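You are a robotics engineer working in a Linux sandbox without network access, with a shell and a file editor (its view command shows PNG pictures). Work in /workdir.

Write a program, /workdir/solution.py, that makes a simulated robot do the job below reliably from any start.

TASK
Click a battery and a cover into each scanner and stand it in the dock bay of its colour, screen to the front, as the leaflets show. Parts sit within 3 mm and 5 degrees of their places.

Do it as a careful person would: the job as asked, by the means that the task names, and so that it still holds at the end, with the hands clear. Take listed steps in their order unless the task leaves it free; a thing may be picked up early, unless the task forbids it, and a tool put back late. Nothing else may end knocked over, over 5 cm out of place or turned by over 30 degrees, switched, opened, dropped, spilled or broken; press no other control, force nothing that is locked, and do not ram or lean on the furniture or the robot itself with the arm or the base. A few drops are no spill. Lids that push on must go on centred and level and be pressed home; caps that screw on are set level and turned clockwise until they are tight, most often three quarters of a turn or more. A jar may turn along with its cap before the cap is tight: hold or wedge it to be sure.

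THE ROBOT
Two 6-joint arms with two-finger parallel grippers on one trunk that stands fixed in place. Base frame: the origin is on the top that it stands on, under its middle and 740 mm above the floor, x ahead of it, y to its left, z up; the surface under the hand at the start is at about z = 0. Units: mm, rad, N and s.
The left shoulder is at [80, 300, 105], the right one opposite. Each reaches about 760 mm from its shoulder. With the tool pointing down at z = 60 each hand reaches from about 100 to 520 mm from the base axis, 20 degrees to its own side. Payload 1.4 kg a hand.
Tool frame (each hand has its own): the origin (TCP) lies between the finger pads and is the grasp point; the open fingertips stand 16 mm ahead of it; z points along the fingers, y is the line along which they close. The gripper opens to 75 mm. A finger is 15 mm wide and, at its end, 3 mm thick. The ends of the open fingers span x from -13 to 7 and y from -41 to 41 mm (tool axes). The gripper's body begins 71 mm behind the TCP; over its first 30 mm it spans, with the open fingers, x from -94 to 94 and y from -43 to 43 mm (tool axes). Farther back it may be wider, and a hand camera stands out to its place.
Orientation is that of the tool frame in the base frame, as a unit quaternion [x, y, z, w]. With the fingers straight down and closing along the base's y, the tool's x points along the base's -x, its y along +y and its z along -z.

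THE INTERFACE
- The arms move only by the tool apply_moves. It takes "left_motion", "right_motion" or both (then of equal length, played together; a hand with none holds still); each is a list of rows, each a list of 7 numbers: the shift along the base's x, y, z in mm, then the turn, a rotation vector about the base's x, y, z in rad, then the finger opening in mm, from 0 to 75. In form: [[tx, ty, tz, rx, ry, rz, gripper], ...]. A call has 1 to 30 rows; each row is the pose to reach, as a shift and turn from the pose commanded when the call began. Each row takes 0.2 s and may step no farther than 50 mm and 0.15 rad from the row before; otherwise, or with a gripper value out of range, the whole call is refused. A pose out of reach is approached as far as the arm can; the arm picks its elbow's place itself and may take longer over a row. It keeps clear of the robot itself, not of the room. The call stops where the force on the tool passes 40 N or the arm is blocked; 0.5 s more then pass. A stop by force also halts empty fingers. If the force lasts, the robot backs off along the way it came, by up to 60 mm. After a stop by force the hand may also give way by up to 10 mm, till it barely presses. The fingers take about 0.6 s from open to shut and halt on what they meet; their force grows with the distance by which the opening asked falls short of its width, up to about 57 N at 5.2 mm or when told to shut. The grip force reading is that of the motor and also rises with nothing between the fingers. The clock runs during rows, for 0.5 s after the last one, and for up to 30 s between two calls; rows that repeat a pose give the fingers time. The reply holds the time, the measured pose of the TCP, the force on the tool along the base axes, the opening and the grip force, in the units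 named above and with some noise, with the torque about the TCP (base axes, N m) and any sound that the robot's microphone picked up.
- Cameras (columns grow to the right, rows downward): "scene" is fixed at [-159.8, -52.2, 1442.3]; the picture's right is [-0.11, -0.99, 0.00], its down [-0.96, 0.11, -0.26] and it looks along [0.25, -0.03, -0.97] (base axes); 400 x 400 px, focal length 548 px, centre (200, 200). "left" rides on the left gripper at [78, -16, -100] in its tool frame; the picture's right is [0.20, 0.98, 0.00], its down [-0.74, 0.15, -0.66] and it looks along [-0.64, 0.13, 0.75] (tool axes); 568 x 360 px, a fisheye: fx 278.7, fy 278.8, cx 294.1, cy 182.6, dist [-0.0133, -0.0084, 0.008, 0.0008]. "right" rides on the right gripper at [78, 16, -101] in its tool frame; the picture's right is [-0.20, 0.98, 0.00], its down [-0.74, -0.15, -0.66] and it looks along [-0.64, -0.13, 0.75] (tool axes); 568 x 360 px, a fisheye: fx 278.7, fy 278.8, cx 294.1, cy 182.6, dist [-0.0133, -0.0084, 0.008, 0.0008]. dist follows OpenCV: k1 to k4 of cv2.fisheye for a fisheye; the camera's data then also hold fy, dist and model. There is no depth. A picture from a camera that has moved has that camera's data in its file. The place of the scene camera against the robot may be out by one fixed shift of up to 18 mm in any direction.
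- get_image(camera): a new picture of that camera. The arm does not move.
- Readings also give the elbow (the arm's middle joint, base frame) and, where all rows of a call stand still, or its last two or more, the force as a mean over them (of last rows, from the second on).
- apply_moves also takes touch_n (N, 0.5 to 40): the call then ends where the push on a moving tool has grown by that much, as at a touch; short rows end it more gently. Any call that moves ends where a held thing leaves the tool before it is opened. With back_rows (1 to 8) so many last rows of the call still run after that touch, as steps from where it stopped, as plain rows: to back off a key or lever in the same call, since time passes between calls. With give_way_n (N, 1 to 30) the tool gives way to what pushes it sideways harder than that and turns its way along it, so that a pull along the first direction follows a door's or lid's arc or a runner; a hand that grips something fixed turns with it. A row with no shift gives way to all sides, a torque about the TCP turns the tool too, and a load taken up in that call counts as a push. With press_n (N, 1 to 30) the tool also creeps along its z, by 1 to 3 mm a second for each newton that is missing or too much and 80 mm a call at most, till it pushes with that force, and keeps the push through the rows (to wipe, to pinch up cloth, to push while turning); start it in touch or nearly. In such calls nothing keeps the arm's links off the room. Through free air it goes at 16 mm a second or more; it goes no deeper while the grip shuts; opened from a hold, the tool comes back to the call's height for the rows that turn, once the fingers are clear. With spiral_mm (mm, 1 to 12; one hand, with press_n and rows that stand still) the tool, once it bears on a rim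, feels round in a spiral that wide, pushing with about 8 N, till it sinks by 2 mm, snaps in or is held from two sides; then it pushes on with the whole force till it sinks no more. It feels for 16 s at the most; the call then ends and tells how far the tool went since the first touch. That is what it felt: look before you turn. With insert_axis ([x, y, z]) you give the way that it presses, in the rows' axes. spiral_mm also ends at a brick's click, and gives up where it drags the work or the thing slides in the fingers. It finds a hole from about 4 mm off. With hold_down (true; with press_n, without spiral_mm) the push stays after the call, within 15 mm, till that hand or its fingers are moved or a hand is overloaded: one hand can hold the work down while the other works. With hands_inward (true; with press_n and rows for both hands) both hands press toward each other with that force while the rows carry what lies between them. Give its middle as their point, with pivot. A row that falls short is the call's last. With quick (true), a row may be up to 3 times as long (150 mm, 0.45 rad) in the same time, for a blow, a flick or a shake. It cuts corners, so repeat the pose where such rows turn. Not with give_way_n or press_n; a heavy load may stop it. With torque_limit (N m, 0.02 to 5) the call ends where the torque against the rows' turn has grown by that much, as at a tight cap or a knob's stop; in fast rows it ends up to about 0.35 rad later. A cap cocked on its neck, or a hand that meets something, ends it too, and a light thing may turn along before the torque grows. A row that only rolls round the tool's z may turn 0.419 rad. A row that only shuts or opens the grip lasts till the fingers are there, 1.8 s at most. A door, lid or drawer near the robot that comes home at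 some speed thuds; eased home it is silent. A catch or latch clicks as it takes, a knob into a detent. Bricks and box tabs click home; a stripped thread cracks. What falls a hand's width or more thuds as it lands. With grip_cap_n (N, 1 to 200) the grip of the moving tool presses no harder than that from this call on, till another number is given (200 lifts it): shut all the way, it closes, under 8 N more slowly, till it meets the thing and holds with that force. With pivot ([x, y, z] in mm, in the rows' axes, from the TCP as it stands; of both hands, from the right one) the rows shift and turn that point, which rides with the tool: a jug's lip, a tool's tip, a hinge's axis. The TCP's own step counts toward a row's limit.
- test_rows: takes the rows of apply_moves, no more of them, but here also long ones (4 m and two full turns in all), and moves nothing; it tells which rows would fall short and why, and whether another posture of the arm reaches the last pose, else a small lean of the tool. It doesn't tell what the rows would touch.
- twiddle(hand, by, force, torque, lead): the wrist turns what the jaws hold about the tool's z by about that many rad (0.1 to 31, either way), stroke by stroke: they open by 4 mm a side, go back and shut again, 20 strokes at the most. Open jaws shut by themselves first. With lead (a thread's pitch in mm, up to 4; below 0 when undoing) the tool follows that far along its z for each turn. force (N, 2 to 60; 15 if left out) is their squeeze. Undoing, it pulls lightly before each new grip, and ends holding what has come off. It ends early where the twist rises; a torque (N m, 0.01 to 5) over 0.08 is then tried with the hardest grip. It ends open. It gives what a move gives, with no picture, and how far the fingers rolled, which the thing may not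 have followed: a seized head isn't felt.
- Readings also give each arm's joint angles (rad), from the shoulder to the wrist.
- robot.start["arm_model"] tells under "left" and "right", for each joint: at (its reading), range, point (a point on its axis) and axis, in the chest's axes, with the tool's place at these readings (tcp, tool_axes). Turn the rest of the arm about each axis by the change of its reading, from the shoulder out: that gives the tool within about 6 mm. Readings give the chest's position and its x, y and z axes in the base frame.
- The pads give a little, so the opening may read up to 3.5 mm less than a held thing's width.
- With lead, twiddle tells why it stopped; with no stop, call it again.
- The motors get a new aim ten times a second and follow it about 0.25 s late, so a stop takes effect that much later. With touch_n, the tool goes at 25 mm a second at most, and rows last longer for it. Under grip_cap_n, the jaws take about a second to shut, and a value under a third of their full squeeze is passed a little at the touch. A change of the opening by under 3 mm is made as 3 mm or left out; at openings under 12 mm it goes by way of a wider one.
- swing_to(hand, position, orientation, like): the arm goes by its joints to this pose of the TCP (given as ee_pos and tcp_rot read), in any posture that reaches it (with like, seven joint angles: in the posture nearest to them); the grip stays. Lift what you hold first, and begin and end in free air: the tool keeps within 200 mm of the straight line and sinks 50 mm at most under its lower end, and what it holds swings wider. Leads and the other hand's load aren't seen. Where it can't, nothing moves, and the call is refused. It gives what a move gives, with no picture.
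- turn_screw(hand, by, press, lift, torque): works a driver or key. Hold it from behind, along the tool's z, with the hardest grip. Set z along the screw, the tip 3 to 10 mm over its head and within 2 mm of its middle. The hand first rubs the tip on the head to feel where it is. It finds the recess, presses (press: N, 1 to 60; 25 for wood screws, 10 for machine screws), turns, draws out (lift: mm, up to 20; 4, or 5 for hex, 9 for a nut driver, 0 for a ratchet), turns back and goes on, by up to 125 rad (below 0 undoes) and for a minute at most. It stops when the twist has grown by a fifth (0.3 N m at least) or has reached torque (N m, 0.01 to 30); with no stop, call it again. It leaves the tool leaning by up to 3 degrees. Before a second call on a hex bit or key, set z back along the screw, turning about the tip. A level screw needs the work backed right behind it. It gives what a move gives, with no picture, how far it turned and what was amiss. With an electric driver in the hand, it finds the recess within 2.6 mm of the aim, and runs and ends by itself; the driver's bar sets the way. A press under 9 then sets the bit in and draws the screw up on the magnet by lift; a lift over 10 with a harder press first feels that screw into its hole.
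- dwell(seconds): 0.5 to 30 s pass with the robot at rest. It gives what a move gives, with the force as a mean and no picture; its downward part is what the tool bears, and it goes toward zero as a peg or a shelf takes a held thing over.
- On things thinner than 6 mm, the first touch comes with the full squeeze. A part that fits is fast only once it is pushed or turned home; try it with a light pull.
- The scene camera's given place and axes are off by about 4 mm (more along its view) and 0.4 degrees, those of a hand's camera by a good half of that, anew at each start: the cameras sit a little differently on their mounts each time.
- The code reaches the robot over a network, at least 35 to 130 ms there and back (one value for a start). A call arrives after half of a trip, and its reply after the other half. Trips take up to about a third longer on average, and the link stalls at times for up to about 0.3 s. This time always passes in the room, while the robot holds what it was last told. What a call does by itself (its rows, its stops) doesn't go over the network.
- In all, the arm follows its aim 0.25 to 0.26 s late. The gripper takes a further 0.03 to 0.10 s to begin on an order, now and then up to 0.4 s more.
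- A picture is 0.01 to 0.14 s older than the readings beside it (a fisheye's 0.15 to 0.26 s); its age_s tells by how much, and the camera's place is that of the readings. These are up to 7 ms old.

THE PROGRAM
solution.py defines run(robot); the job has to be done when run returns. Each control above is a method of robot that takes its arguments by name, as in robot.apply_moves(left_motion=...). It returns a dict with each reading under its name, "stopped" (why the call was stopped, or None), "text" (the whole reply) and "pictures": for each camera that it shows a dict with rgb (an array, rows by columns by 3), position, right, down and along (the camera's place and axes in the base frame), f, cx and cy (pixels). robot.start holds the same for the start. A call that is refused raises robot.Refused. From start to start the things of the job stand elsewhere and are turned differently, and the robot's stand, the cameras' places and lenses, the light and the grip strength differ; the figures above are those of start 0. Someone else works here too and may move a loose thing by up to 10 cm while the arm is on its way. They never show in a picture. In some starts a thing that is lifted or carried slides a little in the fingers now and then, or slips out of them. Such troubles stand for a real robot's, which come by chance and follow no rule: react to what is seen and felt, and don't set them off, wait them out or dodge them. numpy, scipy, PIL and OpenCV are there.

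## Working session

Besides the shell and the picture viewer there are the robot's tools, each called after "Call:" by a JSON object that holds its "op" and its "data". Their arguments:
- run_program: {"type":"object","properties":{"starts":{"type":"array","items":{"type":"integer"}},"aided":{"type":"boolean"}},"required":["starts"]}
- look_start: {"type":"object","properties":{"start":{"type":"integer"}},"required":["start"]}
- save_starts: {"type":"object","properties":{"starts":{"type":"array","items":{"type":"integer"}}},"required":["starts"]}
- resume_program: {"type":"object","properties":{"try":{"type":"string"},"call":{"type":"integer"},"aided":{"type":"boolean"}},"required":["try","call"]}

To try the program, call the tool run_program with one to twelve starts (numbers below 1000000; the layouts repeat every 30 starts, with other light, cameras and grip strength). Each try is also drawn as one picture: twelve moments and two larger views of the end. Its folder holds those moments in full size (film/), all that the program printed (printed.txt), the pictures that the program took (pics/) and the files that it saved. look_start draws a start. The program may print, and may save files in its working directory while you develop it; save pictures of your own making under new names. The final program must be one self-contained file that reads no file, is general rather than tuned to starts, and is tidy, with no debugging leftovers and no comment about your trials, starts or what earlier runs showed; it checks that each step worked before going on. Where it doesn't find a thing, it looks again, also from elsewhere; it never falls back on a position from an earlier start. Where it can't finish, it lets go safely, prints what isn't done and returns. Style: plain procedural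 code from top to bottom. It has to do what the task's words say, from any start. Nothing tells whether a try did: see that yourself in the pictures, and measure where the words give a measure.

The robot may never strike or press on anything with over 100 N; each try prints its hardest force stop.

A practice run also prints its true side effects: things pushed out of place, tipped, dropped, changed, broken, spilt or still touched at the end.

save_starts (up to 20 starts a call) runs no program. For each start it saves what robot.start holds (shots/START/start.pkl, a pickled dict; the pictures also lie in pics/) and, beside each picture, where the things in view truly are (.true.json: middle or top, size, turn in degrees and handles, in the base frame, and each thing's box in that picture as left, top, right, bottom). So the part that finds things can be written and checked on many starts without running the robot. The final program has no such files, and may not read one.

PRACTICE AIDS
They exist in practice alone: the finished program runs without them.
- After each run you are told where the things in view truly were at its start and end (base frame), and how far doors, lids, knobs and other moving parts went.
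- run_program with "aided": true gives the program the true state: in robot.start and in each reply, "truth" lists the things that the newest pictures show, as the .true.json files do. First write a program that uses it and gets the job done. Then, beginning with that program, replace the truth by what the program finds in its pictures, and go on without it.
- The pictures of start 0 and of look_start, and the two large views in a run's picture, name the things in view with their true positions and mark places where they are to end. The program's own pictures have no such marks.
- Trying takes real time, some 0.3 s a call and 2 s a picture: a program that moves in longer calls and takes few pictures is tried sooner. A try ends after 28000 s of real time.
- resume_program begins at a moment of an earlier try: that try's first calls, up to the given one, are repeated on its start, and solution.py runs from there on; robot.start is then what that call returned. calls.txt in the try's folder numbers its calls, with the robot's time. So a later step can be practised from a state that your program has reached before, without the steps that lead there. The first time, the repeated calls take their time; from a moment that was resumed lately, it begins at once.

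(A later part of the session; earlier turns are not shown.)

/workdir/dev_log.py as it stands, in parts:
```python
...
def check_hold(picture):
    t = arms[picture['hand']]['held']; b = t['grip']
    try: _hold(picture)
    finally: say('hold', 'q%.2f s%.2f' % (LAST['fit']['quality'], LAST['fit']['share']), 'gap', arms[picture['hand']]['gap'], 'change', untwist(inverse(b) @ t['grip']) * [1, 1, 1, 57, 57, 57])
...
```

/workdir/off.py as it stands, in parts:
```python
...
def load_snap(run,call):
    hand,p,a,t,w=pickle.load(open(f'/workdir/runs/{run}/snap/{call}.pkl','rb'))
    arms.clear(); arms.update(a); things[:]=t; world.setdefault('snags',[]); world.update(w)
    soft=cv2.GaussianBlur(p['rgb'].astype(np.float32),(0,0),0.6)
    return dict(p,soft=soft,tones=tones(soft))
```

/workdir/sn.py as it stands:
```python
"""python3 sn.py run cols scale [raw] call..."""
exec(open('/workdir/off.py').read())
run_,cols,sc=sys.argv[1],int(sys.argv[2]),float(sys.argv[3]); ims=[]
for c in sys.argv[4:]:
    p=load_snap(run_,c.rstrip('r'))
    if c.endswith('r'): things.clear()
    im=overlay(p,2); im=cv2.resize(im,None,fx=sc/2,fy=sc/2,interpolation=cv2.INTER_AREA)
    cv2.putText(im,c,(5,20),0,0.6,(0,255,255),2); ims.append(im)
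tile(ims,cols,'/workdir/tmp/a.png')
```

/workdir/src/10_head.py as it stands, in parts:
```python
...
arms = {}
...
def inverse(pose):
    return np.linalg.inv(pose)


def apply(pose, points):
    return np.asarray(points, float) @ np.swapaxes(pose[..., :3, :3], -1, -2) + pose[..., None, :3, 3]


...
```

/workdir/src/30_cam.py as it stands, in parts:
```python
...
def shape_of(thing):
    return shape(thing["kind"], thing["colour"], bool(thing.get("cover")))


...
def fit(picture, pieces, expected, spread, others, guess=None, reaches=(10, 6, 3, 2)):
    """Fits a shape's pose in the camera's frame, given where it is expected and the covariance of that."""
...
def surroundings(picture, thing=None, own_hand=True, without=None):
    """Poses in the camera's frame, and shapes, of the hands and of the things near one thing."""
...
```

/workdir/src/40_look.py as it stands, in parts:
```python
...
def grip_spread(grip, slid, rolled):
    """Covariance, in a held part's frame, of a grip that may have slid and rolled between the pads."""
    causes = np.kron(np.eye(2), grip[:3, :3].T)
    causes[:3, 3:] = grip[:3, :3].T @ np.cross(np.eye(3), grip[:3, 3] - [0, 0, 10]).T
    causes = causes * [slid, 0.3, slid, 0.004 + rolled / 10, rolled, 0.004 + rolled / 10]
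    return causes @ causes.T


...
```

```bash
cd /workdir && for r in 018_start38 018_start42 018_start43 018_start44; do echo == $r; awk '/fit_part/{c++} c>0{print}' runs/$r/out.txt | grep -n -m1 'did not click' ; n=$(grep -n -m1 'did not click' runs/$r/out.txt | cut -d: -f1); sed -n "$((n-26)),$((n+1))p" runs/$r/out.txt | grep -v hold | cut -c1-190; done
```

```text
== 018_start38
38: 117  135  125   TROUBLE the battery did not click in
  93  114  101    nudge 0.9 -> 0.3 in 1
  94  114  102    look redscanner[260. -21.] q0.98 s0.52 change [ 0.4  -0.06  0.2  -0.06 -0.11  0.07] REL [-0.5  0.  13.3 -0.3  0.5 -0. ] F [-0.5  0.4 -0.6]
  96  116  104   look redscanner[260. -21.] q1.00 s0.50 change [-0.63 -0.91 -0.05 -0.14  0.04  0.17] REL [-0.1  0.4  6.8  0.2  0.2 -0.2] F [-0.5 -0.5  5.1]
  98  117  106   look redscanner[260. -21.] q1.00 s0.53 change [-0.29 -0.14  0.2  -0.03 -0.03  0.05] REL [-0.1  0.5  5.4  0.3  0.2 -0.2] F [-0.5 -0.4  4.2]
 100  119  107   look redscanner[260. -21.] q1.00 s0.53 change [ 0.02 -0.07  0.21 -0.   -0.06 -0.02] REL [-0.1  0.5  3.9  0.4  0.3 -0.2] F [-0.4 -0.5  9.7]
 102  121  109   look redscanner[260. -21.] q1.00 s0.52 change [-0.09 -0.18 -0.02 -0.01 -0.02 -0.05] REL [-0.1  0.5  3.2  0.4  0.3 -0.1] F [-1.5  0.  11.2]
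 104  122  111   look redscanner[260. -21.] q0.95 s0.53 change [-0.2  -0.52 -0.88 -0.03  0.09  0.09] REL [-0.1  0.4  1.7  0.1 -0.1 -0.1] F [ 0.8 -1.  17.7]
 106  124  113   look redscanner[260. -21.] q0.95 s0.53 change [-0.51 -0.45 -0.42 -0.04  0.06  0.02] REL [-0.   0.4  1.7  0.1 -0.  -0.1] F [ 0.5 -2.4 20.6]
 108  126  115   look redscanner[260. -21.] q0.95 s0.53 change [-0.46 -0.37 -0.67 -0.04  0.08 -0.  ] REL [-0.   0.4  1.7  0.1 -0.1 -0.1] F [-0.5 -0.5 23. ]
 110  128  117   look redscanner[259. -21.] q0.95 s0.52 change [-1.06 -1.18 -0.81 -0.13  0.16 -0.06] REL [-0.1  0.5  1.4 -0.  -0.  -0.1] F [-2.3  1.5 26.9]
 112  129  119   look redscanner[259. -21.] q0.95 s0.52 change [-1.73 -1.45 -2.33 -0.18  0.36 -0.03] REL [-0.1  0.6  0.8 -0.2  0.1 -0.1] F [-1.5  0.5 28.5]
 114  131  121   look redscanner[259. -21.] q0.95 s0.52 change [-0.98 -0.64 -1.59 -0.21  0.24  0.01] REL [-0.1  0.5  1.4 -0.1 -0.  -0.1] F [-0.5 -0.8 32.1]
 116  133  123   look redscanner[259. -21.] q0.95 s0.53 change [-0.79 -0.65 -1.53 -0.18  0.22  0.04] REL [-0.1  0.5  1.4 -0.  -0.1 -0.1] F [ 0.8 -1.  36.6]
 117  135  125   STOP stopped in row 5 (left hand): the force on the tool passed its limit at 41 N (the readings are from after the stop); the commanded pose is now the measured one
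 117  135  125   TROUBLE the battery did not click in
 117  135  125   truth s(258,-18,14 -90/0) s(317,-240,14 -63/0) s(270,300,14 -76/0) s(245,67,14 -90/0) b(258,-18,21 -90/1) c(108,24,7 -92/0) b(201,481,9 -97/0) c(228,-174,7 -80/0) b(433,374,
== 018_start42
357: 565  585  499   TROUBLE the battery did not click in
 541  566  476    nudge 0.8 -> 0.6 in 6
 542  566  477    look greenscanner[321. -58.] q0.96 s0.52 change [ 0.89 -0.15  1.1  -0.06 -0.2  -0.06] REL [-1.1  0.2 11.9  0.5  0.3 -0.8] F [-2.6  2.4 -0.7]
 543  567  478    nudge 1.2 -> 0.5 in 1
 544  567  478    look greenscanner[321. -58.] q0.98 s0.52 change [ 0.23 -0.24  0.33 -0.09 -0.04  0.02] REL [-0.3  0.3 11.8  0.6  0.3  0.4] F [ 0.5 -1.3 -1. ]
 546  568  480   look greenscanner[320. -58.] q1.00 s0.53 change [-1.11 -1.65  0.83 -0.13  0.04 -0.06] REL [-0.2  1.8  4.3  0.6  0.4  0.6] F [ 2.7 -3.2  5. ]
 548  570  482   look greenscanner[320. -58.] q0.99 s0.53 change [-0.53 -0.48 -1.2  -0.08  0.17  0.04] REL [-0.1  2.   3.1  0.7  0.1  0.6] F [ 2.1 -2.4  7.8]
 550  572  484   look greenscanner[320. -58.] q1.00 s0.53 change [ 0.17 -0.2   0.23 -0.   -0.03 -0.01] REL [-0.1  1.9  2.7  0.6  0.1  0.6] F [ 3.2 -1.6 12.1]
 552  574  486   look greenscanner[320. -58.] q1.00 s0.53 change [-0.26  0.4  -0.08  0.02  0.01 -0.03] REL [-0.2  1.9  2.3  0.5  0.2  0.5] F [ 0.  -0.7 12.2]
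 554  575  488   look greenscanner[320. -58.] q0.99 s0.53 change [ 0.18 -0.41 -0.26  0.    0.01 -0.11] REL [-0.   1.9  1.7  0.5  0.   0.4] F [ 0.4  0.5 15.9]
 556  577  490   look greenscanner[320. -58.] q0.99 s0.53 change [-0.42 -0.24 -0.43  0.01  0.08 -0.01] REL [-0.   2.   0.8  0.4  0.   0.3] F [ 0.6 -0.7 21.8]
 558  578  492   look greenscanner[319. -58.] q0.98 s0.53 change [-0.65 -0.18 -0.73 -0.    0.14 -0.02] REL [-0.   2.1  0.7  0.3  0.   0.3] F [ 0.   1.8 23.9]
 562  581  495   look greenscanner[318. -59.] q0.80 s0.53 change [-1.39 -1.11 -2.66 -0.04  0.39 -0.05] REL [ 0.   2.7 -1.2  0.2  0.3  0.3] F [-2.   2.4 26.2]
 564  583  498   look greenscanner[319. -59.] q0.99 s0.54 change [-0.39  0.25 -2.68  0.01  0.33 -0.02] REL [-0.1  2.2  0.1  0.1  0.1  0.3] F [ 0.7  0.1 31.6]
 565  585  499   STOP stopped in row 5 (left hand): the arm was blocked (hand on something outside); the commanded pose is now the measured one
 565  585  499   TROUBLE the battery did not click in
 565  585  499   truth s(460,268,87 91/90) s(460,182,87 90/90) s(320,-56,14 -60/0) s(253,74,14 -81/0) b(466,182,87 90/89) c(141,-25,7 -114/0) b(320,-55,22 -60/2) c(209,-194,7 -85/0) c(471,26
== 018_start43
490: 617  627  541   TROUBLE the battery did not click in
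 593  607  519   servo left bluescanner[261.   1.] fn 0.7
 594  607  520    look bluescanner[261.   1.] q1.00 s0.48 change [-0.26 -0.2   0.37 -0.15  0.05  0.03] REL [-0.1  0.5 14.   0.  -0.2  0.2] F [-1.4 -0.2  0.8]
 596  609  522   look bluescanner[261.   1.] q1.00 s0.46 change [ 0.67  0.57  0.89  0.04 -0.15  0.19] REL [ 0.  -0.1  8.9 -0.  -0.5  0.1] F [ 0.2 -1.   4.3]
 598  611  523   look bluescanner[261.   1.] q0.99 s0.47 change [ 0.11  0.15  0.27 -0.02 -0.01 -0.  ] REL [ 0.  -0.1  7.9  0.  -0.4  0.1] F [-1.4  0.9  5.9]
 600  613  525   look bluescanner[262.   1.] q1.00 s0.50 change [-0.52 -0.54 -0.38 -0.19  0.1  -0.05] REL [-0.1 -0.1  5.5 -0.1 -0.2  0.2] F [-0.7  1.4 10.1]
 602  614  527   look bluescanner[262.   1.] q1.00 s0.50 change [-0.22 -0.17 -0.08 -0.06 -0.03  0.  ] REL [-0.  -0.1  4.6 -0.  -0.1  0.2] F [-0.1  0.9 14.5]
 604  616  529   look bluescanner[262.   1.] q0.99 s0.50 change [-0.25 -0.22 -0.26 -0.04  0.    0.03] REL [ 0.  -0.1  3.8 -0.1  0.1  0.2] F [-1.3  0.8 16.8]
 606  618  530   look bluescanner[262.   1.] q0.97 s0.50 change [-0.31 -0.29 -0.14 -0.04  0.01 -0.01] REL [-0.  -0.2  2.3 -0.3  0.3  0.2] F [ 0.2 -0.9 22. ]
 608  620  533   look bluescanner[262.   1.] q0.97 s0.50 change [-0.03 -0.08  0.02 -0.05 -0.   -0.02] REL [-0.  -0.1  2.2 -0.2  0.3  0.2] F [-1.5 -0.9 24.8]
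 610  621  534   look bluescanner[261.   2.] q0.99 s0.50 change [-1.18 -1.1  -1.31 -0.19  0.22 -0.03] REL [-0.1 -0.   1.9 -0.2  0.2  0.2] F [ 0.9 -1.7 28.8]
 612  623  536   look bluescanner[262.   1.] q1.00 s0.50 change [-0.51 -0.6  -2.54 -0.26  0.28  0.01] REL [-0.   0.2  1.5  0.   0.   0.3] F [ 2.1 -3.3 31.7]
 614  625  538   look bluescanner[262.   1.] q0.97 s0.50 change [-0.13  0.05 -0.76 -0.1   0.07  0.02] REL [-0.  -0.   2.   0.1 -0.   0.2] F [ 1.4 -1.2 35.4]
 616  626  540   look bluescanner[262.   1.] q0.97 s0.50 change [-0.25 -0.17 -0.73 -0.11  0.1   0.  ] REL [-0.   0.   1.9  0.1 -0.   0.2] F [ 1.1 -1.8 40.3]
 617  627  541   STOP stopped in row 2 (left hand): the force on the tool passed its limit at 41 N (the readings are from after the stop); the commanded pose is now the measured one
 617  627  541   TROUBLE the battery did not click in
 617  627  541   truth s(465,69,87 90/94) s(460,-19,87 88/90) s(460,-106,87 89/90) s(262,1,14 -89/0) b(470,69,87 90/94) c(471,-106,87 89/90) b(465,-106,87 89/90) c(471,-20,87 88/90) b(262,1,
== 018_start44
185: 257  296  254   TROUBLE the battery did not click in
 222  262  222    look yellowscanner[ 264. -108.] q1.00 s0.51 change [ 0.17 -0.31  1.66 -0.12 -0.22 -0.09] REL [-0.8 -0.1  9.9 -0.2 -0.3 -0.1] F [ 1.3 -2.7 -0.9]
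 228  268  226    nudge 1.3 -> 0.6 in 6
 229  268  227    look yellowscanner[ 264. -109.] q1.00 s0.51 change [ 1.05 -0.32  1.7  -0.09 -0.25 -0.01] REL [-0.8  0.7 11.3  0.2 -0.7 -0.1] F [ 2.3 -3.2  0.9]
 235  275  231    nudge 1.3 -> 1.3 in 6
 238  278  234   look yellowscanner[ 264. -108.] q1.00 s0.52 change [-0.2  -1.58  1.9  -0.14 -0.13  0.01] REL [-0.1  0.2  7.9  0.  -1.3  0.1] F [ 3.2 -3.8  3.8]
 240  279  236   look yellowscanner[ 264. -108.] q1.00 s0.53 change [-0.02 -0.19  0.21 -0.07 -0.05  0.02] REL [-0.1  0.3  7.7  0.1 -1.2  0.1] F [-2.7  4.1  1.8]
 242  281  238   look yellowscanner[ 264. -108.] q1.00 s0.53 change [ 0.   -0.38  0.07 -0.06 -0.07 -0.  ] REL [-0.1  0.3  6.6 -0.4 -0.2  0.1] F [-3.4  5.4  4.5]
 244  283  240   look yellowscanner[ 263. -108.] q0.99 s0.53 change [-0.   -0.58  0.51 -0.01 -0.06 -0.09] REL [-0.1  0.3  4.8 -0.4  0.   0.1] F [-3.2  3.1  8.1]
 246  285  242   look yellowscanner[ 263. -108.] q0.95 s0.52 change [ 0.09 -0.92  0.15 -0.1  -0.01 -0.06] REL [-0.1  0.3  3.6 -0.2  0.2 -0. ] F [ 0.8 -1.1 14.1]
 248  287  244   look yellowscanner[ 263. -108.] q1.00 s0.52 change [-0.22 -0.06 -0.12 -0.07  0.04 -0.01] REL [-0.2  0.4  1.  -0.   0.3 -0. ] F [-1.4  0.2 17.2]
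 250  289  246   look yellowscanner[ 263. -108.] q1.00 s0.52 change [-0.75 -0.62 -1.89 -0.18  0.29 -0.02] REL [-0.2  0.4  0.7  0.1  0.1  0. ] F [ 0.3 -1.9 22. ]
 252  291  249   look yellowscanner[ 263. -108.] q1.00 s0.52 change [-0.14  0.08 -0.24 -0.02  0.02  0.01] REL [-0.2  0.4  0.9  0.1  0.1 -0. ] F [-1.3  1.8 24.3]
 254  292  251   look yellowscanner[ 263. -108.] q1.00 s0.52 change [-1.46 -0.91 -2.18 -0.2   0.32 -0.01] REL [-0.2  0.4  0.7  0.   0.3  0. ] F [-2.1  3.9 26.7]
 256  294  253   look yellowscanner[ 262. -108.] q1.00 s0.53 change [-1.06 -1.42 -2.91 -0.16  0.38 -0.09] REL [-0.2  0.5  0.1  0.   0.2  0. ] F [-0.6  1.2 30.1]
 257  296  254   STOP stopped in row 5 (left hand): the arm was blocked (hand on something outside); the commanded pose is now the measured one
 257  296  254   TROUBLE the battery did not click in
 257  296  254   truth s(462,169,87 91/92) s(263,-109,14 -88/0) s(304,205,14 -96/0) s(291,3,14 -87/0) b(145,230,9 -118/0) c(176,-199,7 -124/0) b(468,169,87 91/91) c(231,-340,7 -59/0) b(263,-
```

```bash
cd /workdir && for r in runs/015_start35 runs/015_start40 runs/015_start38 runs/018_start42 runs/018_start43 runs/018_start44 runs/018_start41; do echo == $r; grep -B3 -A2 'SOUND.*snap' $r/out.txt | grep -E 'REL|SOUND' | cut -c1-200 | sed -E 's/change \[[^]]*\]//' | awk '{print}' | head -34; done
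```

```text
== runs/015_start35
  67   74  101   look redscanner[321. -13.] q1.00 s0.53  REL [ 0.  -0.5  5.  -0.2  0.  -0.5] F [ 2.1 -1.8 10.3]
  69   75  105   look redscanner[321. -13.] q1.00 s0.53  REL [-0.  -0.5  4.5 -0.2  0.1 -0.5] F [ 1.1 -1.4 12.3]
  70   77  107   SOUND heard: snap
  71   77  108   look redscanner[321. -13.] q1.00 s0.53  REL [-0.  -0.4  0.3 -0.   0.2 -0.5] F [ 1.7 -1.2 15.7]
 107  112  161   look redscanner[321. -12.] q0.93 s0.31  REL [-0.2  0.2  0.8 -0.2 -0.4 -0.2] F [-2.2 -1.9 10.9]
 109  114  164   look redscanner[321. -12.] q0.93 s0.31  REL [-0.1 -0.1  0.6  0.2 -0.  -0.2] F [-2.2 -1.8 14.9]
 110  116  167   SOUND heard: snap
 111  116  168   look redscanner[321. -12.] q1.00 s0.30  REL [ 0.1  0.5  0.2 -0.2  0.  -0.2] F [-1.5 -1.4 18.8]
 232  244  331   look yellowscanner[261.   1.] q0.99 s0.53  REL [ 0.  -0.2  5.2  0.6  0.2 -0.5] F [-0.4  0.6  9.5]
 234  246  334   look yellowscanner[261.   1.] q0.94 s0.53  REL [ 0.  -0.2  4.1  0.1  0.1 -0.4] F [-1.9  1.3 14.2]
 235  247  336   SOUND heard: snap
 236  247  336   look yellowscanner[260.   1.] q1.00 s0.53  REL [-0.  -0.4  0.  -0.1  0.3 -0.2] F [-2.3  0.4 16.6]
 288  297  396   look yellowscanner[262.   0.] q0.96 s0.32  REL [ 0.2  0.3  0.7 -0.4 -0.3  0.4] F [-0.4 -0.8 14.5]
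 290  298  399   look yellowscanner[262.   0.] q0.95 s0.32  REL [ 0.1  0.2  0.6 -0.2 -0.1  0.4] F [-2.8 -2.3 18.3]
 291  300  402   SOUND heard: snap
 292  300  403   look yellowscanner[262.   1.] q0.91 s0.33  REL [-0.  -0.  -0.3 -0.2  0.   0.3] F [-2.3 -1.7 22.8]
 442  463  611   look greenscanner[229.   1.] q1.00 s0.54  REL [-0.  -0.3  5.7 -0.2 -0.1  0.2] F [0.5 0.4 4.9]
 444  465  614   look greenscanner[229.   1.] q0.94 s0.53  REL [-0.1 -0.2  4.  -0.1  0.1  0.2] F [ 1.1 -0.2  8.6]
 445  467  616   SOUND heard: snap
 446  467  617   look greenscanner[229.   2.] q0.99 s0.54  REL [-0.2 -0.2  0.3 -0.1  0.4  0.2] F [-0.1  1.7 11.9]
 488  507  672   look greenscanner[230.   2.] q1.00 s0.29  REL [ 0.2  0.8  0.6  0.1 -0.3 -0. ] F [-0.8 -0.8 14.7]
 490  509  676   look greenscanner[230.   2.] q1.00 s0.29  REL [ 0.2  0.8  0.5  0.1 -0.3 -0. ] F [-1.7 -0.9 19.7]
 491  511  678   SOUND heard: snap
 492  511  679   look greenscanner[230.   2.] q0.94 s0.33  REL [ 0.   0.4 -0.1  0.  -0.1 -0.1] F [-2.9 -1.4 21.5]
 590  618  816   look bluescanner[261.  -0.] q1.00 s0.52  REL [-0.  -0.4  5.3  0.3 -0.  -0.8] F [-0.9  1.9  5. ]
 592  620  819   look bluescanner[261.  -0.] q1.00 s0.52  REL [-0.  -0.4  4.   0.3  0.  -0.8] F [-0.3  1.4  9.6]
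 593  622  821   SOUND heard: snap
 594  622  822   look bluescanner[261.  -0.] q1.00 s0.53  REL [-0.1 -0.3  0.4  0.2  0.4 -0.7] F [ 0.9  1.1 10.6]
 624  651  857   look bluescanner[261.   0.] q0.96 s0.35  REL [ 0.2  0.5  0.8  0.  -0.2  0.1] F [ 0.9 -0.6 11.7]
 626  653  860   look bluescanner[261.   0.] q0.97 s0.35  REL [ 0.1  0.6  0.5 -0.  -0.2  0.1] F [ 2.2  1.2 17.5]
 627  655  863   SOUND heard: snap
 628  655  864   look bluescanner[261.   0.] q0.98 s0.33  REL [ 0.  -0.1 -0.3 -0.2 -0.2  0.1] F [-2.  -2.1 18.6]
== runs/015_start40
 129  159  190   look redscanner[260. -20.] q0.99 s0.54  REL [-0.1 -0.3  5.9  0.9 -0.1  0.3] F [ 2.5 -1.6  4.9]
 131  161  193   look redscanner[260. -20.] q0.99 s0.54  REL [-0.1 -0.3  5.4  1.  -0.1  0.3] F [-0.4  0.9  5.7]
 132  162  196   SOUND heard: snap
 133  162  196   look redscanner[260. -19.] q0.99 s0.53  REL [-0.1 -0.1  0.4  0.5  0.3  0.2] F [-2.   2.7  8.7]
 170  201  244   look redscanner[261. -18.] q0.99 s0.30  REL [ 0.4  0.4  0.7 -0.2 -0.1 -0.2] F [ 1.6  1.3 17.5]
 172  202  247   look redscanner[261. -18.] q0.98 s0.29  REL [ 0.3  0.4  0.5 -0.2 -0.1 -0.1] F [-0.5 -0.1 19.2]
 173  204  250   SOUND heard: snap
 174  204  251   look redscanner[261. -18.] q0.99 s0.29  REL [ 0.2  0.4  0.1 -0.4 -0.1 -0.1] F [-2.4 -1.5 22.3]
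 303  341  416   look yellowscanner[262. -21.] q0.99 s0.54  REL [ 0.2 -0.9  6.7  0.5 -0.1 -0.8] F [-0.2  0.3  5.3]
 305  343  419   look yellowscanner[262. -20.] q0.95 s0.54  REL [ 0.2 -0.9  5.1  0.3  0.1 -0.4] F [-1.8  0.9  9.3]
 306  345  421   SOUND heard: snap
 307  345  422   look yellowscanner[262. -20.] q1.00 s0.53  REL [ 0.2 -1.   1.3 -0.   0.4 -0.2] F [-1.8  2.9 12.1]
 345  382  468   look yellowscanner[262. -21.] q0.94 s0.33  REL [ 0.2  0.4  1.  -0.3  0.   0.4] F [-0.3 -0.5 12.8]
 347  384  471   look yellowscanner[262. -21.] q0.98 s0.31  REL [ 0.2  0.5  0.7  0.4 -0.2  0.2] F [ 0.7  0.4 17.1]
 348  386  473   SOUND heard: snap
 349  386  474   look yellowscanner[262. -20.] q0.91 s0.34  REL [ 0.   0.1  0.  -0.2 -0.2  0.2] F [-1.   1.6 20.1]
 500  556  684   look greenscanner[260. -20.] q1.00 s0.55  REL [ 0.  -0.9  6.7 -0.1  0.1  0.1] F [ 0.2 -0.2  6.9]
 502  558  687   look greenscanner[260. -20.] q0.95 s0.53  REL [ 0.  -0.7  5.5  0.1  0.1  0. ] F [-1.   0.7  9.3]
 503  559  689   SOUND heard: snap
 504  559  690   look greenscanner[260. -20.] q0.99 s0.54  REL [ 0.  -0.9  1.  -0.   0.3  0. ] F [-1.   0.  13.4]
 544  599  743   look greenscanner[261. -20.] q1.00 s0.31  REL [ 0.3  0.4  0.5 -0.1 -0.2  0.5] F [-0.1 -0.3 17.3]
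 546  601  747   look greenscanner[261. -20.] q0.98 s0.31  REL [ 0.3  0.4  0.5 -0.2 -0.2  0.5] F [-0.2  0.9 20.5]
 547  603  750   SOUND heard: snap
 548  603  751   look greenscanner[261. -19.] q0.96 s0.34  REL [ 0.1  0.2 -0.1 -0.3 -0.3  0.4] F [-1.3 -2.3 22.2]
 662  730  904   look bluescanner[262.   2.] q1.00 s0.55  REL [-0.1 -0.6  5.2 -0.2  0.   0.2] F [-1.6  0.7 13.8]
 664  732  906   look bluescanner[262.   2.] q1.00 s0.55  REL [-0.1 -0.6  4.4 -0.1 -0.   0. ] F [-0.8 -0.8 18.4]
 665  734  907   SOUND heard: snap
 666  734  908   look bluescanner[262.   2.] q1.00 s0.54  REL [-0.1 -0.6  0.6  0.2  0.1 -0. ] F [-1.6 -0.7 20.3]
 705  773  942   look bluescanner[262.   2.] q0.99 s0.26  REL [ 0.2 -0.3  1.1 -0.6 -0.2 -0.9] F [-0.7  0.1  7.6]
 707  775  945   look bluescanner[262.   2.] q0.99 s0.27  REL [ 0.1 -0.3  0.9 -0.6  0.  -0.2] F [-0.3 -0.6 11.4]
 708  777  946   SOUND heard: snap
 709  777  947   look bluescanner[262.   2.] q0.99 s0.29  REL [ 0.1  0.1  0.1 -0.5  0.1 -0.1] F [-2.8 -1.5 14.7]
== runs/015_start38
 124  151  191   look redscanner[260. -21.] q0.95 s0.54  REL [-0.   0.5  1.   0.1  0.4  0.6] F [-1.5  0.1 12.2]
 126  153  194   look redscanner[260. -21.] q0.95 s0.54  REL [ 0.   0.5  0.9 -0.   0.4  0.6] F [ 0.1  1.2 15.2]
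 127  155  196   SOUND heard: snap
 128  155  197   look redscanner[260. -21.] q0.96 s0.54  REL [ 0.   0.5  0.7 -0.2  0.1  0.4] F [-0.6  0.  18.9]
 161  188  237   look redscanner[262. -20.] q0.99 s0.30  REL [ 0.4  0.5  0.9 -0.1 -0.2 -0. ] F [ 0.4  1.4 16.5]
 163  190  240   look redscanner[262. -20.] q0.99 s0.29  REL [ 0.4  0.3  0.7  0.1 -0.3 -0.1] F [-1.1  0.5 18.7]
 164  192  243   SOUND heard: snap
 165  192  243   look redscanner[262. -20.] q0.92 s0.32  REL [ 0.1  0.3 -0.1 -0.2 -0.2 -0.1] F [-3.4 -1.1 22.6]
 436  536  601   look greenscanner[260. -21.] q0.70 s0.53  REL [-0.2  0.9 -1.  -0.2  0.1 -0.2] F [-0.1  0.1 28.9]
 438  538  604   look greenscanner[260. -21.] q0.93 s0.53  REL [-0.1  0.8 -0.3 -0.2 -0.  -0.2] F [ 0.5 -0.4 33.3]
 439  540  606   SOUND heard: snap
 440  540  607   look greenscanner[260. -21.] q0.94 s0.53  REL [-0.1  0.7 -0.2 -0.1 -0.2 -0.1] F [-0.3  0.3 37.1]
 532  644  719   look bluescanner[243.  66.] q1.00 s0.54  REL [ 0.2  0.3  7.7 -0.3 -0.6 -0.5] F [-0.2  0.1  4.4]
 534  646  722   look bluescanner[242.  66.] q0.98 s0.53  REL [ 0.2  0.2  5.  -0.5 -0.3 -0.5] F [-1.1  1.6  6.6]
 535  648  725   SOUND heard: snap
 536  648  726   look bluescanner[242.  66.] q1.00 s0.52  REL [ 0.2  0.2  0.4 -0.6  0.2 -0.1] F [1.2 0.5 7.1]
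== runs/018_start42
 148  171  140   look redscanner[290. -21.] q1.00 s0.54  REL [-0.1  0.3  4.9  0.5 -0.1  0.4] F [-0.5  0.   7.5]
 150  173  142   look redscanner[290. -21.] q0.95 s0.55  REL [-0.1  0.4  3.1  0.3  0.1  0.3] F [-2.4  3.3 11.4]
 151  175  143   SOUND heard: snap
 152  175  144   look redscanner[290. -21.] q1.00 s0.54  REL [-0.2  0.3 -0.3  0.2  0.4  0.1] F [-0.6  1.7 14.6]
 190  210  175   look redscanner[291. -20.] q1.00 s0.31  REL [ 0.4  0.7  1.2  0.4 -0.5 -0.1] F [ 0.4  0.7 17.6]
 192  212  177   look redscanner[291. -20.] q1.00 s0.31  REL [ 0.3  0.7  1.   0.3 -0.5 -0.1] F [ 0.3  1.3 21.9]
 193  214  179   SOUND heard: snap
 194  214  180   look redscanner[291. -20.] q0.95 s0.34  REL [ 0.1  0.6  0.4 -0.  -0.3  0. ] F [-1.  -2.8 23.9]
 334  355  300   look yellowscanner[291. -22.] q0.97 s0.54  REL [0.1 1.1 3.5 0.3 0.  0.2] F [-1.   0.8 11.3]
 336  357  302   look yellowscanner[290. -22.] q0.94 s0.53  REL [ 0.   1.1  2.6 -0.1 -0.1  0.3] F [-1.5  1.3 14.7]
 337  358  304   SOUND heard: snap
 338  358  304   look yellowscanner[290. -22.] q1.00 s0.54  REL [ 0.   1.  -0.5 -0.2 -0.1  0.3] F [-1.   1.  19.1]
 385  401  343   look yellowscanner[291. -20.] q0.97 s0.30  REL [ 0.4  0.4  0.9  0.  -0.4 -0.2] F [-0.5 -1.8 13.9]
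 387  403  346   look yellowscanner[292. -20.] q0.96 s0.30  REL [ 0.4  0.3  0.7  0.1 -0.3 -0.2] F [-1.6 -2.5 18.5]
 388  404  348   SOUND heard: snap
 389  404  348   look yellowscanner[291. -20.] q0.90 s0.33  REL [ 0.1  0.3 -0.  -0.1 -0.1 -0.2] F [-2.3 -1.9 22.6]
== runs/018_start43
  63   75   71   look redscanner[321. -27.] q1.00 s0.52  REL [-0.3 -0.3  4.2  0.2  0.3  0.9] F [-0.1 -0.3  8.3]
  65   76   73   look redscanner[322. -27.] q0.99 s0.51  REL [-0.2 -0.2  3.6  0.4  0.3  0.6] F [ 0.6 -0.2 10.5]
  66   78   75   SOUND heard: snap
  67   78   75   look redscanner[321. -26.] q1.00 s0.51  REL [-0.2 -0.3  0.1 -0.   0.4  0.3] F [-1.6  1.4 13.1]
 117  125  115   look redscanner[321. -28.] q0.99 s0.28  REL [ 0.5  0.3  0.9 -0.1 -0.  -0.2] F [-1.4 -0.3 14.8]
 119  127  118   look redscanner[321. -28.] q0.99 s0.28  REL [ 0.3  0.2  0.6 -0.3 -0.1 -0.1] F [-1.1 -1.2 18.7]
 120  129  119   SOUND heard: snap
 121  129  120   look redscanner[321. -28.] q0.91 s0.32  REL [ 0.1  0.2 -0.1 -0.2 -0.1 -0.2] F [-2.3 -1.3 21.6]
 238  252  225   look yellowscanner[262. -19.] q1.00 s0.50  REL [-0.  -0.4  5.7  0.5  0.1  0.1] F [-0.5  0.8  9.7]
 240  254  227   look yellowscanner[262. -19.] q1.00 s0.51  REL [ 0.  -0.3  4.6 -0.   0.   0.2] F [-1.3  1.3 13.1]
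 241  256  229   SOUND heard: snap
 242  256  229   look yellowscanner[262. -18.] q1.00 s0.51  REL [ 0.  -0.7  0.4 -0.1  0.4  0.3] F [-1.1  0.3 16.7]
 285  298  264   look yellowscanner[262. -19.] q0.92 s0.32  REL [ 0.2 -0.2  0.9  0.2  0.4  0.5] F [0.7 1.  9.5]
 287  300  266   look yellowscanner[262. -19.] q0.97 s0.30  REL [ 0.3 -0.1  0.7 -0.1 -0.   0.5] F [ 1.4  1.8 14.8]
 288  302  267   SOUND heard: snap
 289  302  268   look yellowscanner[262. -19.] q0.92 s0.33  REL [-0.   0.2 -0.1 -0.4 -0.2  0.4] F [-0.1  0.5 16.8]
 380  397  348   look greenscanner[235.  74.] q0.98 s0.49  REL [ 0.1  0.2  3.9  0.1 -0.1 -0.8] F [-1.   1.1 14.1]
 382  398  350   look greenscanner[235.  74.] q0.96 s0.48  REL [ 0.1  0.1  3.4 -0.  -0.1 -0.6] F [ 0.6 -1.  18.2]
 383  400  352   SOUND heard: snap
 384  400  352   look greenscanner[235.  74.] q0.98 s0.50  REL [ 0.  -0.1  0.1 -0.   0.1 -0.3] F [ 0.   0.5 19.3]
 462  472  412   look greenscanner[235.  74.] q0.99 s0.28  REL [ 0.3  0.4  0.6  0.2 -0.1  0.1] F [ 1.9  1.5 14.9]
 464  474  414   look greenscanner[235.  74.] q0.99 s0.28  REL [ 0.3  0.4  0.5  0.1 -0.2  0.1] F [ 0.6  0.1 16.8]
 465  475  416   SOUND heard: snap
 466  475  417   look greenscanner[235.  74.] q0.93 s0.30  REL [-0.  -0.2 -0.3  0.1 -0.1 -0.1] F [ 0.3  0.3 21.2]
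== runs/018_start44
  54   65   63   look redscanner[263.  96.] q1.00 s0.51  REL [ 0.2  0.9  6.4 -0.1 -0.  -0.7] F [0.1 0.9 6.9]
  56   67   65   look redscanner[263.  96.] q0.99 s0.51  REL [ 0.2  0.7  4.7  0.  -0.1 -0.5] F [-0.5  0.2 10. ]
  57   69   66   SOUND heard: snap
  58   69   66   look redscanner[263.  96.] q1.00 s0.50  REL [ 0.2  0.7  1.9  0.4 -0.4 -0.4] F [ 0.   0.9 12.5]
 122  144  127   look redscanner[264.  94.] q1.00 s0.27  REL [-0.4 -0.3  0.6  0.   0.1  0.2] F [-0.2 -0.3 15.4]
 124  146  130   look redscanner[264.  93.] q1.00 s0.27  REL [-0.4 -0.4  0.7 -0.2  0.3  0.1] F [-1.3 -1.1 19.3]
 125  148  131   SOUND heard: snap
 126  148  132   look redscanner[264.  93.] q0.91 s0.31  REL [-0.1 -0.2  0.1  0.2  0.3  0.1] F [-2.2 -2.7 22.4]
== runs/018_start41
  46   51   58   look redscanner[289.  89.] q1.00 s0.52  REL [ 0.1 -0.8  5.6 -0.4 -0.3 -0. ] F [ 0.6  1.8 10.2]
  48   53   59   look redscanner[289.  89.] q0.94 s0.53  REL [ 0.2 -0.8  4.8 -0.4 -0.1  0. ] F [-0.5  1.1 12.1]
  49   55   61   SOUND heard: snap
  50   55   61   look redscanner[289.  89.] q1.00 s0.52  REL [ 0.1 -1.   1.2 -0.2  0.   0.1] F [ 1.3  2.4 15.3]
```

```bash
cd /workdir && sed -n 1,400p runs/018_start38/out.txt | grep -n -A40 'did not click' | head -60 | cut -c1-220; grep -A3 'did not click' runs/018_start38/out.txt | grep truth | head -3
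```

```text
107: 117  135  125   TROUBLE the battery did not click in
108- 117  135  125   truth s(258,-18,14 -90/0) s(317,-240,14 -63/0) s(270,300,14 -76/0) s(245,67,14 -90/0) b(258,-18,21 -90/1) c(108,24,7 -92/0) b(201,481,9 -97/0) c(228,-174,7 -80/0) b(433,374,9 -81/0) c(335,-102,7 -94/
109- 117  135  125  recover
110- 121  139  128  fit_part left battery[257. -18.] redscanner[259. -21.]
111- 121  139  128   travel left [258. -21.  69.] [..]
112- 124  141  130   servo left redscanner[259. -21.] fn 3
113- 125  141  130    hold q0.95 s0.73 gap 35.1 change [-0.02 -0.    0.   -0.01  0.    0.01]
114- 127  142  132    hold q0.95 s0.73 gap 35.1 change [ 0.01 -0.   -0.   -0.01 -0.   -0.01]
115- 128  144  134    survey left 13 -> 13 CCybg
116- 128  144  134    look redscanner[260. -21.] q0.70 s0.22 change [ 3.86 -0.29  7.52  0.12 -1.16 -0.1 ] REL [-7.2 -0.7 21.  -0.4  2.2  0.6] F [ 0.1  0.7 -2.3]
117- 128  144  134    TROUBLE the scanner is not where it was
118- 128  144  134    truth s(257,-13,32 -89/2) s(317,-240,14 -63/0) s(270,300,14 -76/0) s(245,67,14 -90/0) b(257,-14,40 -90/3) c(108,24,7 -92/0) b(201,481,9 -97/0) c(228,-174,7 -80/0) b(433,374,9 -81/0) c(335,-102,7 -94
119- 128  144  134  recover
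120- 132  149  138  search fn [260. -21.   0.]
121- 132  149  138   travel left [230.   0. 150.] [..]
122- 136  152  141   hold q0.95 s0.73 gap 35.1 change [ 0.01  0.01 -0.02  0.02 -0.    0.01]
123- 136  152  141   survey left 13 -> 13 DCCCybg
124- 137  155  143   travel left [255. 315. 165.]
125- 140  160  146   travel right [230. -65. 150.] [..]
126- 143  164  151   survey right 13 -> 13 DCCbC
127- 143  164  151   travel right [180.   0. 150.] [..]
128- 146  167  155   survey right 13 -> 13 DbC
129- 146  167  155   travel right [ 255. -315.  165.]
130- 148  173  159   travel left [230.   0. 150.] [..]
131- 152  178  162   hold q0.94 s0.73 gap 35.1 change [ 0.1  -0.97 -1.19 -0.97 -0.03 -0.  ]
132- 152  178  163   survey left 13 -> 13 DCCyb
133- 152  178  163   travel left [330.  65. 150.] [..]
134- 155  181  166   hold q0.68 s0.73 gap 35.1 change [-0.08  0.24  0.43  0.77  0.02  0.02]
135- 155  181  168   survey left 13 -> 13 DCCgB
136- 155  181  168   travel left [255. 315. 165.]
137- 157  187  172   travel right [180. -65. 150.] [..]
138- 160  189  175   survey right 13 -> 13 CCCybC
139- 160  189  175   travel left [380. 260. 150.] [..]
140- 163  193  178   hold q0.96 s0.73 gap 35.1 change [ 0.06 -0.24 -0.38 -0.71 -0.03 -0.02]
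141- 163  193  182   survey left 13 -> 13 DBB
142- 163  193  182   travel right [280. -65. 150.] [..]
143- 166  197  186   survey right 13 -> 13 DCCybg
144- 166  197  186   travel right [ 280. -130.  150.] [..]
145- 169  202  191   survey right 13 -> 13 DCCCb
146- 169  202  191   travel left [180. 390. 150.] [..]
147- 172  206  194   hold q0.81 s0.73 gap 35.1 change [-0.04  0.21  0.15  0.48  0.04 -0.01]
 117  135  125   truth s(258,-18,14 -90/0) s(317,-240,14 -63/0) s(270,300,14 -76/0) s(245,67,14 -90/0) b(258,-18,21 -90/1) c(108,24,7 -92/0) b(201,481,9 -97/0) c(228,-174,7 -80/0) b(433,374,9 -81/0) c(335,-102,7 -94/0) b(309,482,9 98/0) c(441,-144,7 -120/0)
```

```bash
cd /workdir && cat > tmp/g1.py <<'E'
exec(open('/workdir/off.py').read())
def show(run,calls):
    print(run)
    for c in calls:
        try: p=load_snap(run,c)
        except Exception as e: continue
        h=arms[p['hand']]['held']
        if not h: continue
        try: check_hold(p)
        except Trouble: print('nohold')
        g=inverse(h['grip']); gap=arms[p['hand']]['gap']
        tips=apply(g,[(6.1,0,17),(-7.2,0,17)])
        # free fit
        to_eye=inverse(arms[p['hand']]['mount'])
        f=fit(p,shape_of(h),to_eye@h['grip'],grip_spread(h['grip'],4,.1),surroundings(p,h),None,(8,4,2))
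        t2=apply(inverse(arms[p['hand']]['mount']@f['pose']),[(6.1,0,17),(-7.2,0,17)])
        print(c,gap,'tips',tips[:,1:].ravel(),'free',t2[:,1:].ravel(),'q%.2f'%f['quality'])
show('018_start38',[94,96,100,102,104,108,112,116,125])
show('018_start42',[542,546,552,556,564])
show('018_start43',[594,600,604,606,610,616])
show('018_start44',[229,240,246,248,256])
show('015_start35',[65,67,69,71,232,236,442,446])
show('015_start38',[124,128,436,440])
E
python3 tmp/g1.py
```

```text
018_start38
94 35.1 tips [-7.53  8.59  5.77  8.53] free [-6.39  7.11  6.91  7.25] q0.89
96 35.1 tips [-7.37  8.56  5.93  8.44] free [-5.8   6.43  7.49  6.62] q0.96
100 35.1 tips [-7.39  8.52  5.91  8.39] free [-5.87  6.44  7.43  6.61] q0.95
102 35.1 tips [-7.38  8.53  5.92  8.4 ] free [-5.83  6.42  7.47  6.6 ] q0.96
104 35.1 tips [-7.37  8.53  5.93  8.4 ] free [-5.84  6.42  7.46  6.59] q0.96
108 35.1 tips [-7.37  8.53  5.92  8.39] free [-5.8   6.37  7.49  6.54] q0.96
112 35.1 tips [-7.38  8.52  5.92  8.39] free [-5.76  6.3   7.54  6.48] q0.93
116 35.1 tips [-7.38  8.53  5.92  8.39] free [-5.84  6.42  7.46  6.58] q0.94
125 35.1 tips [-7.38  8.52  5.92  8.39] free [-5.9   6.5   7.4   6.66] q0.95
018_start42
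542 35.1 tips [-7.49  9.21  5.81  9.07] free [-5.64  6.67  7.66  6.84] q0.91
546 35.1 tips [-7.47  9.25  5.83  9.12] free [-4.84  5.66  8.45  6.  ] q0.95
552 35.1 tips [-7.48  9.23  5.82  9.11] free [-4.89  5.72  8.4   6.06] q0.97
556 35.1 tips [-7.52  9.2   5.77  9.06] free [-4.75  5.43  8.55  5.79] q0.96
564 35.1 tips [-7.54  9.2   5.76  9.06] free [-4.57  5.25  8.72  5.63] q0.94
018_start43
594 35.2 tips [-7.55  7.89  5.75  7.99] free [-6.94  7.11  6.35  7.35] q0.92
600 35.2 tips [-7.33  7.77  5.97  7.8 ] free [-6.6   6.76  6.7   6.94] q0.94
604 35.2 tips [-7.35  7.75  5.95  7.77] free [-6.51  6.59  6.79  6.79] q0.92
606 35.2 tips [-7.32  7.74  5.98  7.75] free [-6.5   6.63  6.8   6.81] q0.94
610 35.2 tips [-7.35  7.74  5.95  7.76] free [-6.59  6.72  6.71  6.9 ] q0.92
616 35.2 tips [-7.33  7.73  5.97  7.74] free [-6.4   6.44  6.9   6.62] q0.93
018_start44
229 35.0 tips [-7.52  9.15  5.78  9.11] free [-6.6   7.89  6.69  8.04] q0.95
240 35.0 tips [-7.48  9.19  5.82  9.15] free [-6.39  7.68  6.91  7.87] q0.96
246 35.0 tips [-7.46  9.15  5.84  9.09] free [-6.68  8.07  6.62  8.16] q0.95
248 35.0 tips [-7.47  9.09  5.83  9.02] free [-6.57  7.83  6.73  7.93] q0.97
256 35.0 tips [-7.47  9.07  5.83  9.  ] free [-6.43  7.64  6.87  7.78] q0.92
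015_start35
65 35.1 tips [-7.57 10.49  5.73 10.52] free [-6.92  9.58  6.38  9.76] q0.95
67 35.1 tips [-7.55 10.46  5.75 10.48] free [-6.94  9.61  6.36  9.77] q0.96
69 35.1 tips [-7.54 10.44  5.76 10.47] free [-6.94  9.61  6.36  9.77] q0.96
71 35.1 tips [-7.51 10.39  5.79 10.38] free [-6.86  9.48  6.44  9.61] q0.97
232 35.0 tips [-7.17 11.44  6.13 11.4 ] free [-6.55 10.52  6.75 10.62] q0.96
236 35.0 tips [-7.13 11.19  6.17 11.07] free [-6.41 10.12  6.89 10.12] q0.96
442 35.0 tips [-7.17 11.59  6.13 11.62] free [-6.55 10.69  6.75 10.87] q0.94
446 35.0 tips [-7.14 11.47  6.16 11.46] free [-6.45 10.46  6.85 10.58] q0.97
015_start38
124 35.1 tips [-6.5   9.57  6.8   9.38] free [-4.96  7.51  8.34  7.64] q0.96
128 35.1 tips [-6.5   9.56  6.79  9.37] free [-4.89  7.41  8.41  7.54] q0.97
436 35.1 tips [-8.03  9.79  5.26  9.49] free [-6.47  7.51  6.83  7.52] q0.92
440 35.1 tips [-8.02  9.8   5.28  9.51] free [-6.51  7.59  6.79  7.59] q0.92
```

```bash
cd /workdir && python3 sn.py 018_start38 2 1.6 102r 116r && echo ok
```

```text
ok
```

```bash
cd /workdir && n=$(grep -n -m1 'TROUBLE' runs/018_start41/out.txt | cut -d: -f1); sed -n "$((n-46)),$((n+8))p" runs/018_start41/out.txt | cut -c1-230
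```

```text
  64   72   72    hold q1.00 s0.68 gap 51.5 change [-0.12  0.15  0.02 -0.09  0.05  0.01]
  64   72   72  fit_part right cover[ 369. -355.] redscanner[288.  89.]
  64   72   72   travel left [255. 315. 165.]
  66   75   74   travel right [287.  89.  66.] [..]
  68   80   77   servo right redscanner[288.  89.] fn 3
  69   80   78    hold q0.79 s0.54 gap 51.5 change [ 0.09 -0.08  0.11  0.1  -0.03 -0.04]
  69   80   78    look redscanner[288.  90.] q1.00 s0.33 change [-2.96 -1.67  1.32 -0.28  0.4   0.36] REL [ 3.6  0.6 26.8  1.1 -1.4  0.1] F [1.5 2.9 1.3]
  70   82   79    nudge 3.7 -> 1.5 in 1
  71   82   79    hold q0.87 s0.53 gap 51.5 change [-0.13  0.06 -0.14  0.08  0.    0.  ]
  71   82   80    look redscanner[288.  90.] q1.00 s0.29 change [ 0.6  -1.05  0.76 -0.21 -0.03 -0.09] REL [-0.4  1.6 19.   1.  -1.2  0.2] F [-3.9 -5.  -2.5]
  73   84   81   servo right redscanner[288.  90.] fn 0.7
  74   84   82    hold q0.81 s0.51 gap 51.5 change [-0.02 -0.05  0.33  0.16 -0.01 -0.07]
  74   84   82    look redscanner[288.  91.] q0.97 s0.34 change [-1.08 -0.22  1.69  0.08  0.34 -0.05] REL [ 0.6  3.7  3.5 -0.3 -0.7 -0.4] F [3.3 3.9 1.6]
  80   90   87    nudge 3.9 -> 5.0 in 6
  81   90   88    hold q0.82 s0.52 gap 51.5 change [ 0.03  0.02 -0.13  0.15  0.01  0.04]
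  81   90   88    look redscanner[288.  91.] q1.00 s0.33 change [ 0.68 -0.42  1.19 -0.13  0.04 -0.14] REL [-5.   2.9  4.9 -0.3  1.1 -0.3] F [1.1 0.9 0.4]
  87   97   93    nudge 1.7 -> 0.5 in 4
  88   97   94    hold q0.82 s0.68 gap 51.5 change [ 0.03 -0.08  0.21  0.09 -0.    0.02]
  88   97   94    look redscanner[288.  91.] q0.88 s0.28 change [-0.1  -1.44  0.66 -0.18  0.05  0.21] REL [ 0.2  1.4  4.4  0.5 -0.6 -0.4] F [2.1 1.7 1.2]
  91  100   97    nudge 1.5 -> 0.5 in 3
  92  100   97    hold q0.79 s0.68 gap 51.5 change [-0.01  0.02  0.    0.05 -0.01  0.01]
  92  100   97    look redscanner[288.  91.] q1.00 s0.25 change [ 1.25 -1.05  0.06 -0.21 -0.12  0.02] REL [-1.4  0.8  5.1  0.4 -0.3 -0.3] F [-1.5 -2.2 -0.8]
  95  104  100    nudge 1.7 -> 0.4 in 3
  96  104  101    hold q0.80 s0.68 gap 51.5 change [ 0.    0.01  0.04  0.01  0.01 -0.  ]
  96  104  101    look redscanner[288.  91.] q0.95 s0.26 change [-0.    0.05  0.27 -0.05  0.03 -0.18] REL [-0.1 -0.2  5.5  0.2 -0.4  0.6] F [-0.1 -0.3 -1.1]
  98  105  103   hold q0.81 s0.68 gap 51.5 change [-0.02  0.01  0.11  0.25 -0.    0.  ]
  98  105  103   look redscanner[288.  91.] q1.00 s0.24 change [-0.17 -0.16 -0.74 -0.08 -0.05 -0.03] REL [-2.6  0.9  3.4  0.8  0.4  0.8] F [0.2 1.1 3.9]
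 100  107  105   hold q0.83 s0.68 gap 51.5 change [ 0.01  0.   -0.   -0.    0.   -0.01]
 100  107  105   look redscanner[288.  91.] q1.00 s0.24 change [ 0.31 -0.04 -0.23 -0.06 -0.04 -0.02] REL [-2.6  0.9  3.4  0.8  0.4  0.8] F [1.8 4.  8.7]
 102  109  107   hold q0.83 s0.68 gap 51.5 change [-0.   -0.02  0.02  0.02 -0.01  0.01]
 102  109  107   look redscanner[288.  91.] q1.00 s0.25 change [ 0.06  0.04 -0.02 -0.02 -0.    0.12] REL [-2.6  0.9  3.4  0.8  0.4  0.7] F [-0.4 -0.5  9.3]
 104  111  110   hold q0.83 s0.68 gap 51.5 change [-0.02  0.01 -0.04 -0.02  0.01 -0.01]
 104  111  110   look redscanner[288.  91.] q1.00 s0.25 change [ 0.62  0.09 -0.92 -0.06 -0.13 -0.  ] REL [-2.7  1.   3.2  0.8  0.5  0.6] F [-1.5  0.  12.4]
 106  113  112   hold q0.83 s0.68 gap 51.5 change [-0.    0.04  0.01  0.08  0.    0.01]
 106  113  112   look redscanner[288.  91.] q1.00 s0.25 change [ 0.6  -0.42 -0.64 -0.07 -0.11  0.14] REL [-2.8  1.1  3.2  0.9  0.5  0.3] F [-0.6  1.7 16.7]
 108  115  115   hold q0.79 s0.68 gap 51.5 change [ 0.04 -0.04  0.13  0.01 -0.01  0.02]
 110  116  116   hold q0.75 s0.68 gap 51.5 change [0.02 0.08 0.37 0.34 0.   0.  ]
 110  116  117   look redscanner[288.  91.] q0.92 s0.30 change [-2.94  2.07  2.93  1.27  0.53  0.28] REL [ 0.3 -0.2  0.3 -0.2 -0.1 -0.2] F [-2.9 -0.3 19. ]
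 112  118  119   hold q0.73 s0.63 gap 51.5 change [ 0.    0.04  0.    0.03  0.02 -0.05]
 112  118  119   look redscanner[288.  91.] q0.92 s0.28 change [ 1.04 -0.8  -1.67 -0.13 -0.25 -0.14] REL [ 0.2 -0.2  0.3 -0.2  0.  -0.1] F [-2.5 -1.3 21.7]
 114  120  121   hold q0.67 s0.49 gap 51.5 change [ 0.08  0.37  0.05 -0.58 -0.01 -0.  ]
 114  120  121   look redscanner[288.  91.] q0.92 s0.30 change [ 0.61 -0.58 -0.59 -0.03 -0.06  0.09] REL [ 0.3  0.3  0.2 -1.  -0.  -0.2] F [-2.5 -2.6 24.5]
 116  122  124   hold q0.64 s0.48 gap 51.5 change [-0.    0.13 -0.09 -0.02  0.    0.01]
 118  123  125   hold q0.63 s0.48 gap 51.5 change [-0.   -0.01  0.   -0.    0.   -0.  ]
 119  124  128   survey right 12 -> 12 BbCC
 119  124  128   look redscanner[289.  89.] q0.00 s0.00 change [ 1.56 -1.05 -4.46 -0.34 -0.22  0.  ] REL [ 0.3  0.3  0.3 -0.9 -0.1 -0.2] F [ 2.5  3.6 30.1]
 119  124  128   TROUBLE the scanner is not where it was
 119  124  128   truth s(287,88,14 -95/0) s(253,-98,14 -86/0) s(253,203,14 -108/0) s(283,0,14 -84/0) b(287,88,19 -95/0) c(243,-190,7 -81/0) b(255,398,9 -80/0) c(256,-300,7 -86/0) b(407,273,9 -85/0) c(347,-205,7 -55/0) b(422,436,9 
 119  124  128  recover
 124  132  134  search fn [289.  89.   0.]
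 125  134  136   travel right [ 255. -315.  165.]
 127  138  139   travel left [330. 195. 150.] [..]
 130  141  143   survey left 12 -> 12 gDBybB
 130  141  143   travel left [230. 195. 150.] [..]
 133  144  147   survey left 12 -> 12 gDBBybB
```

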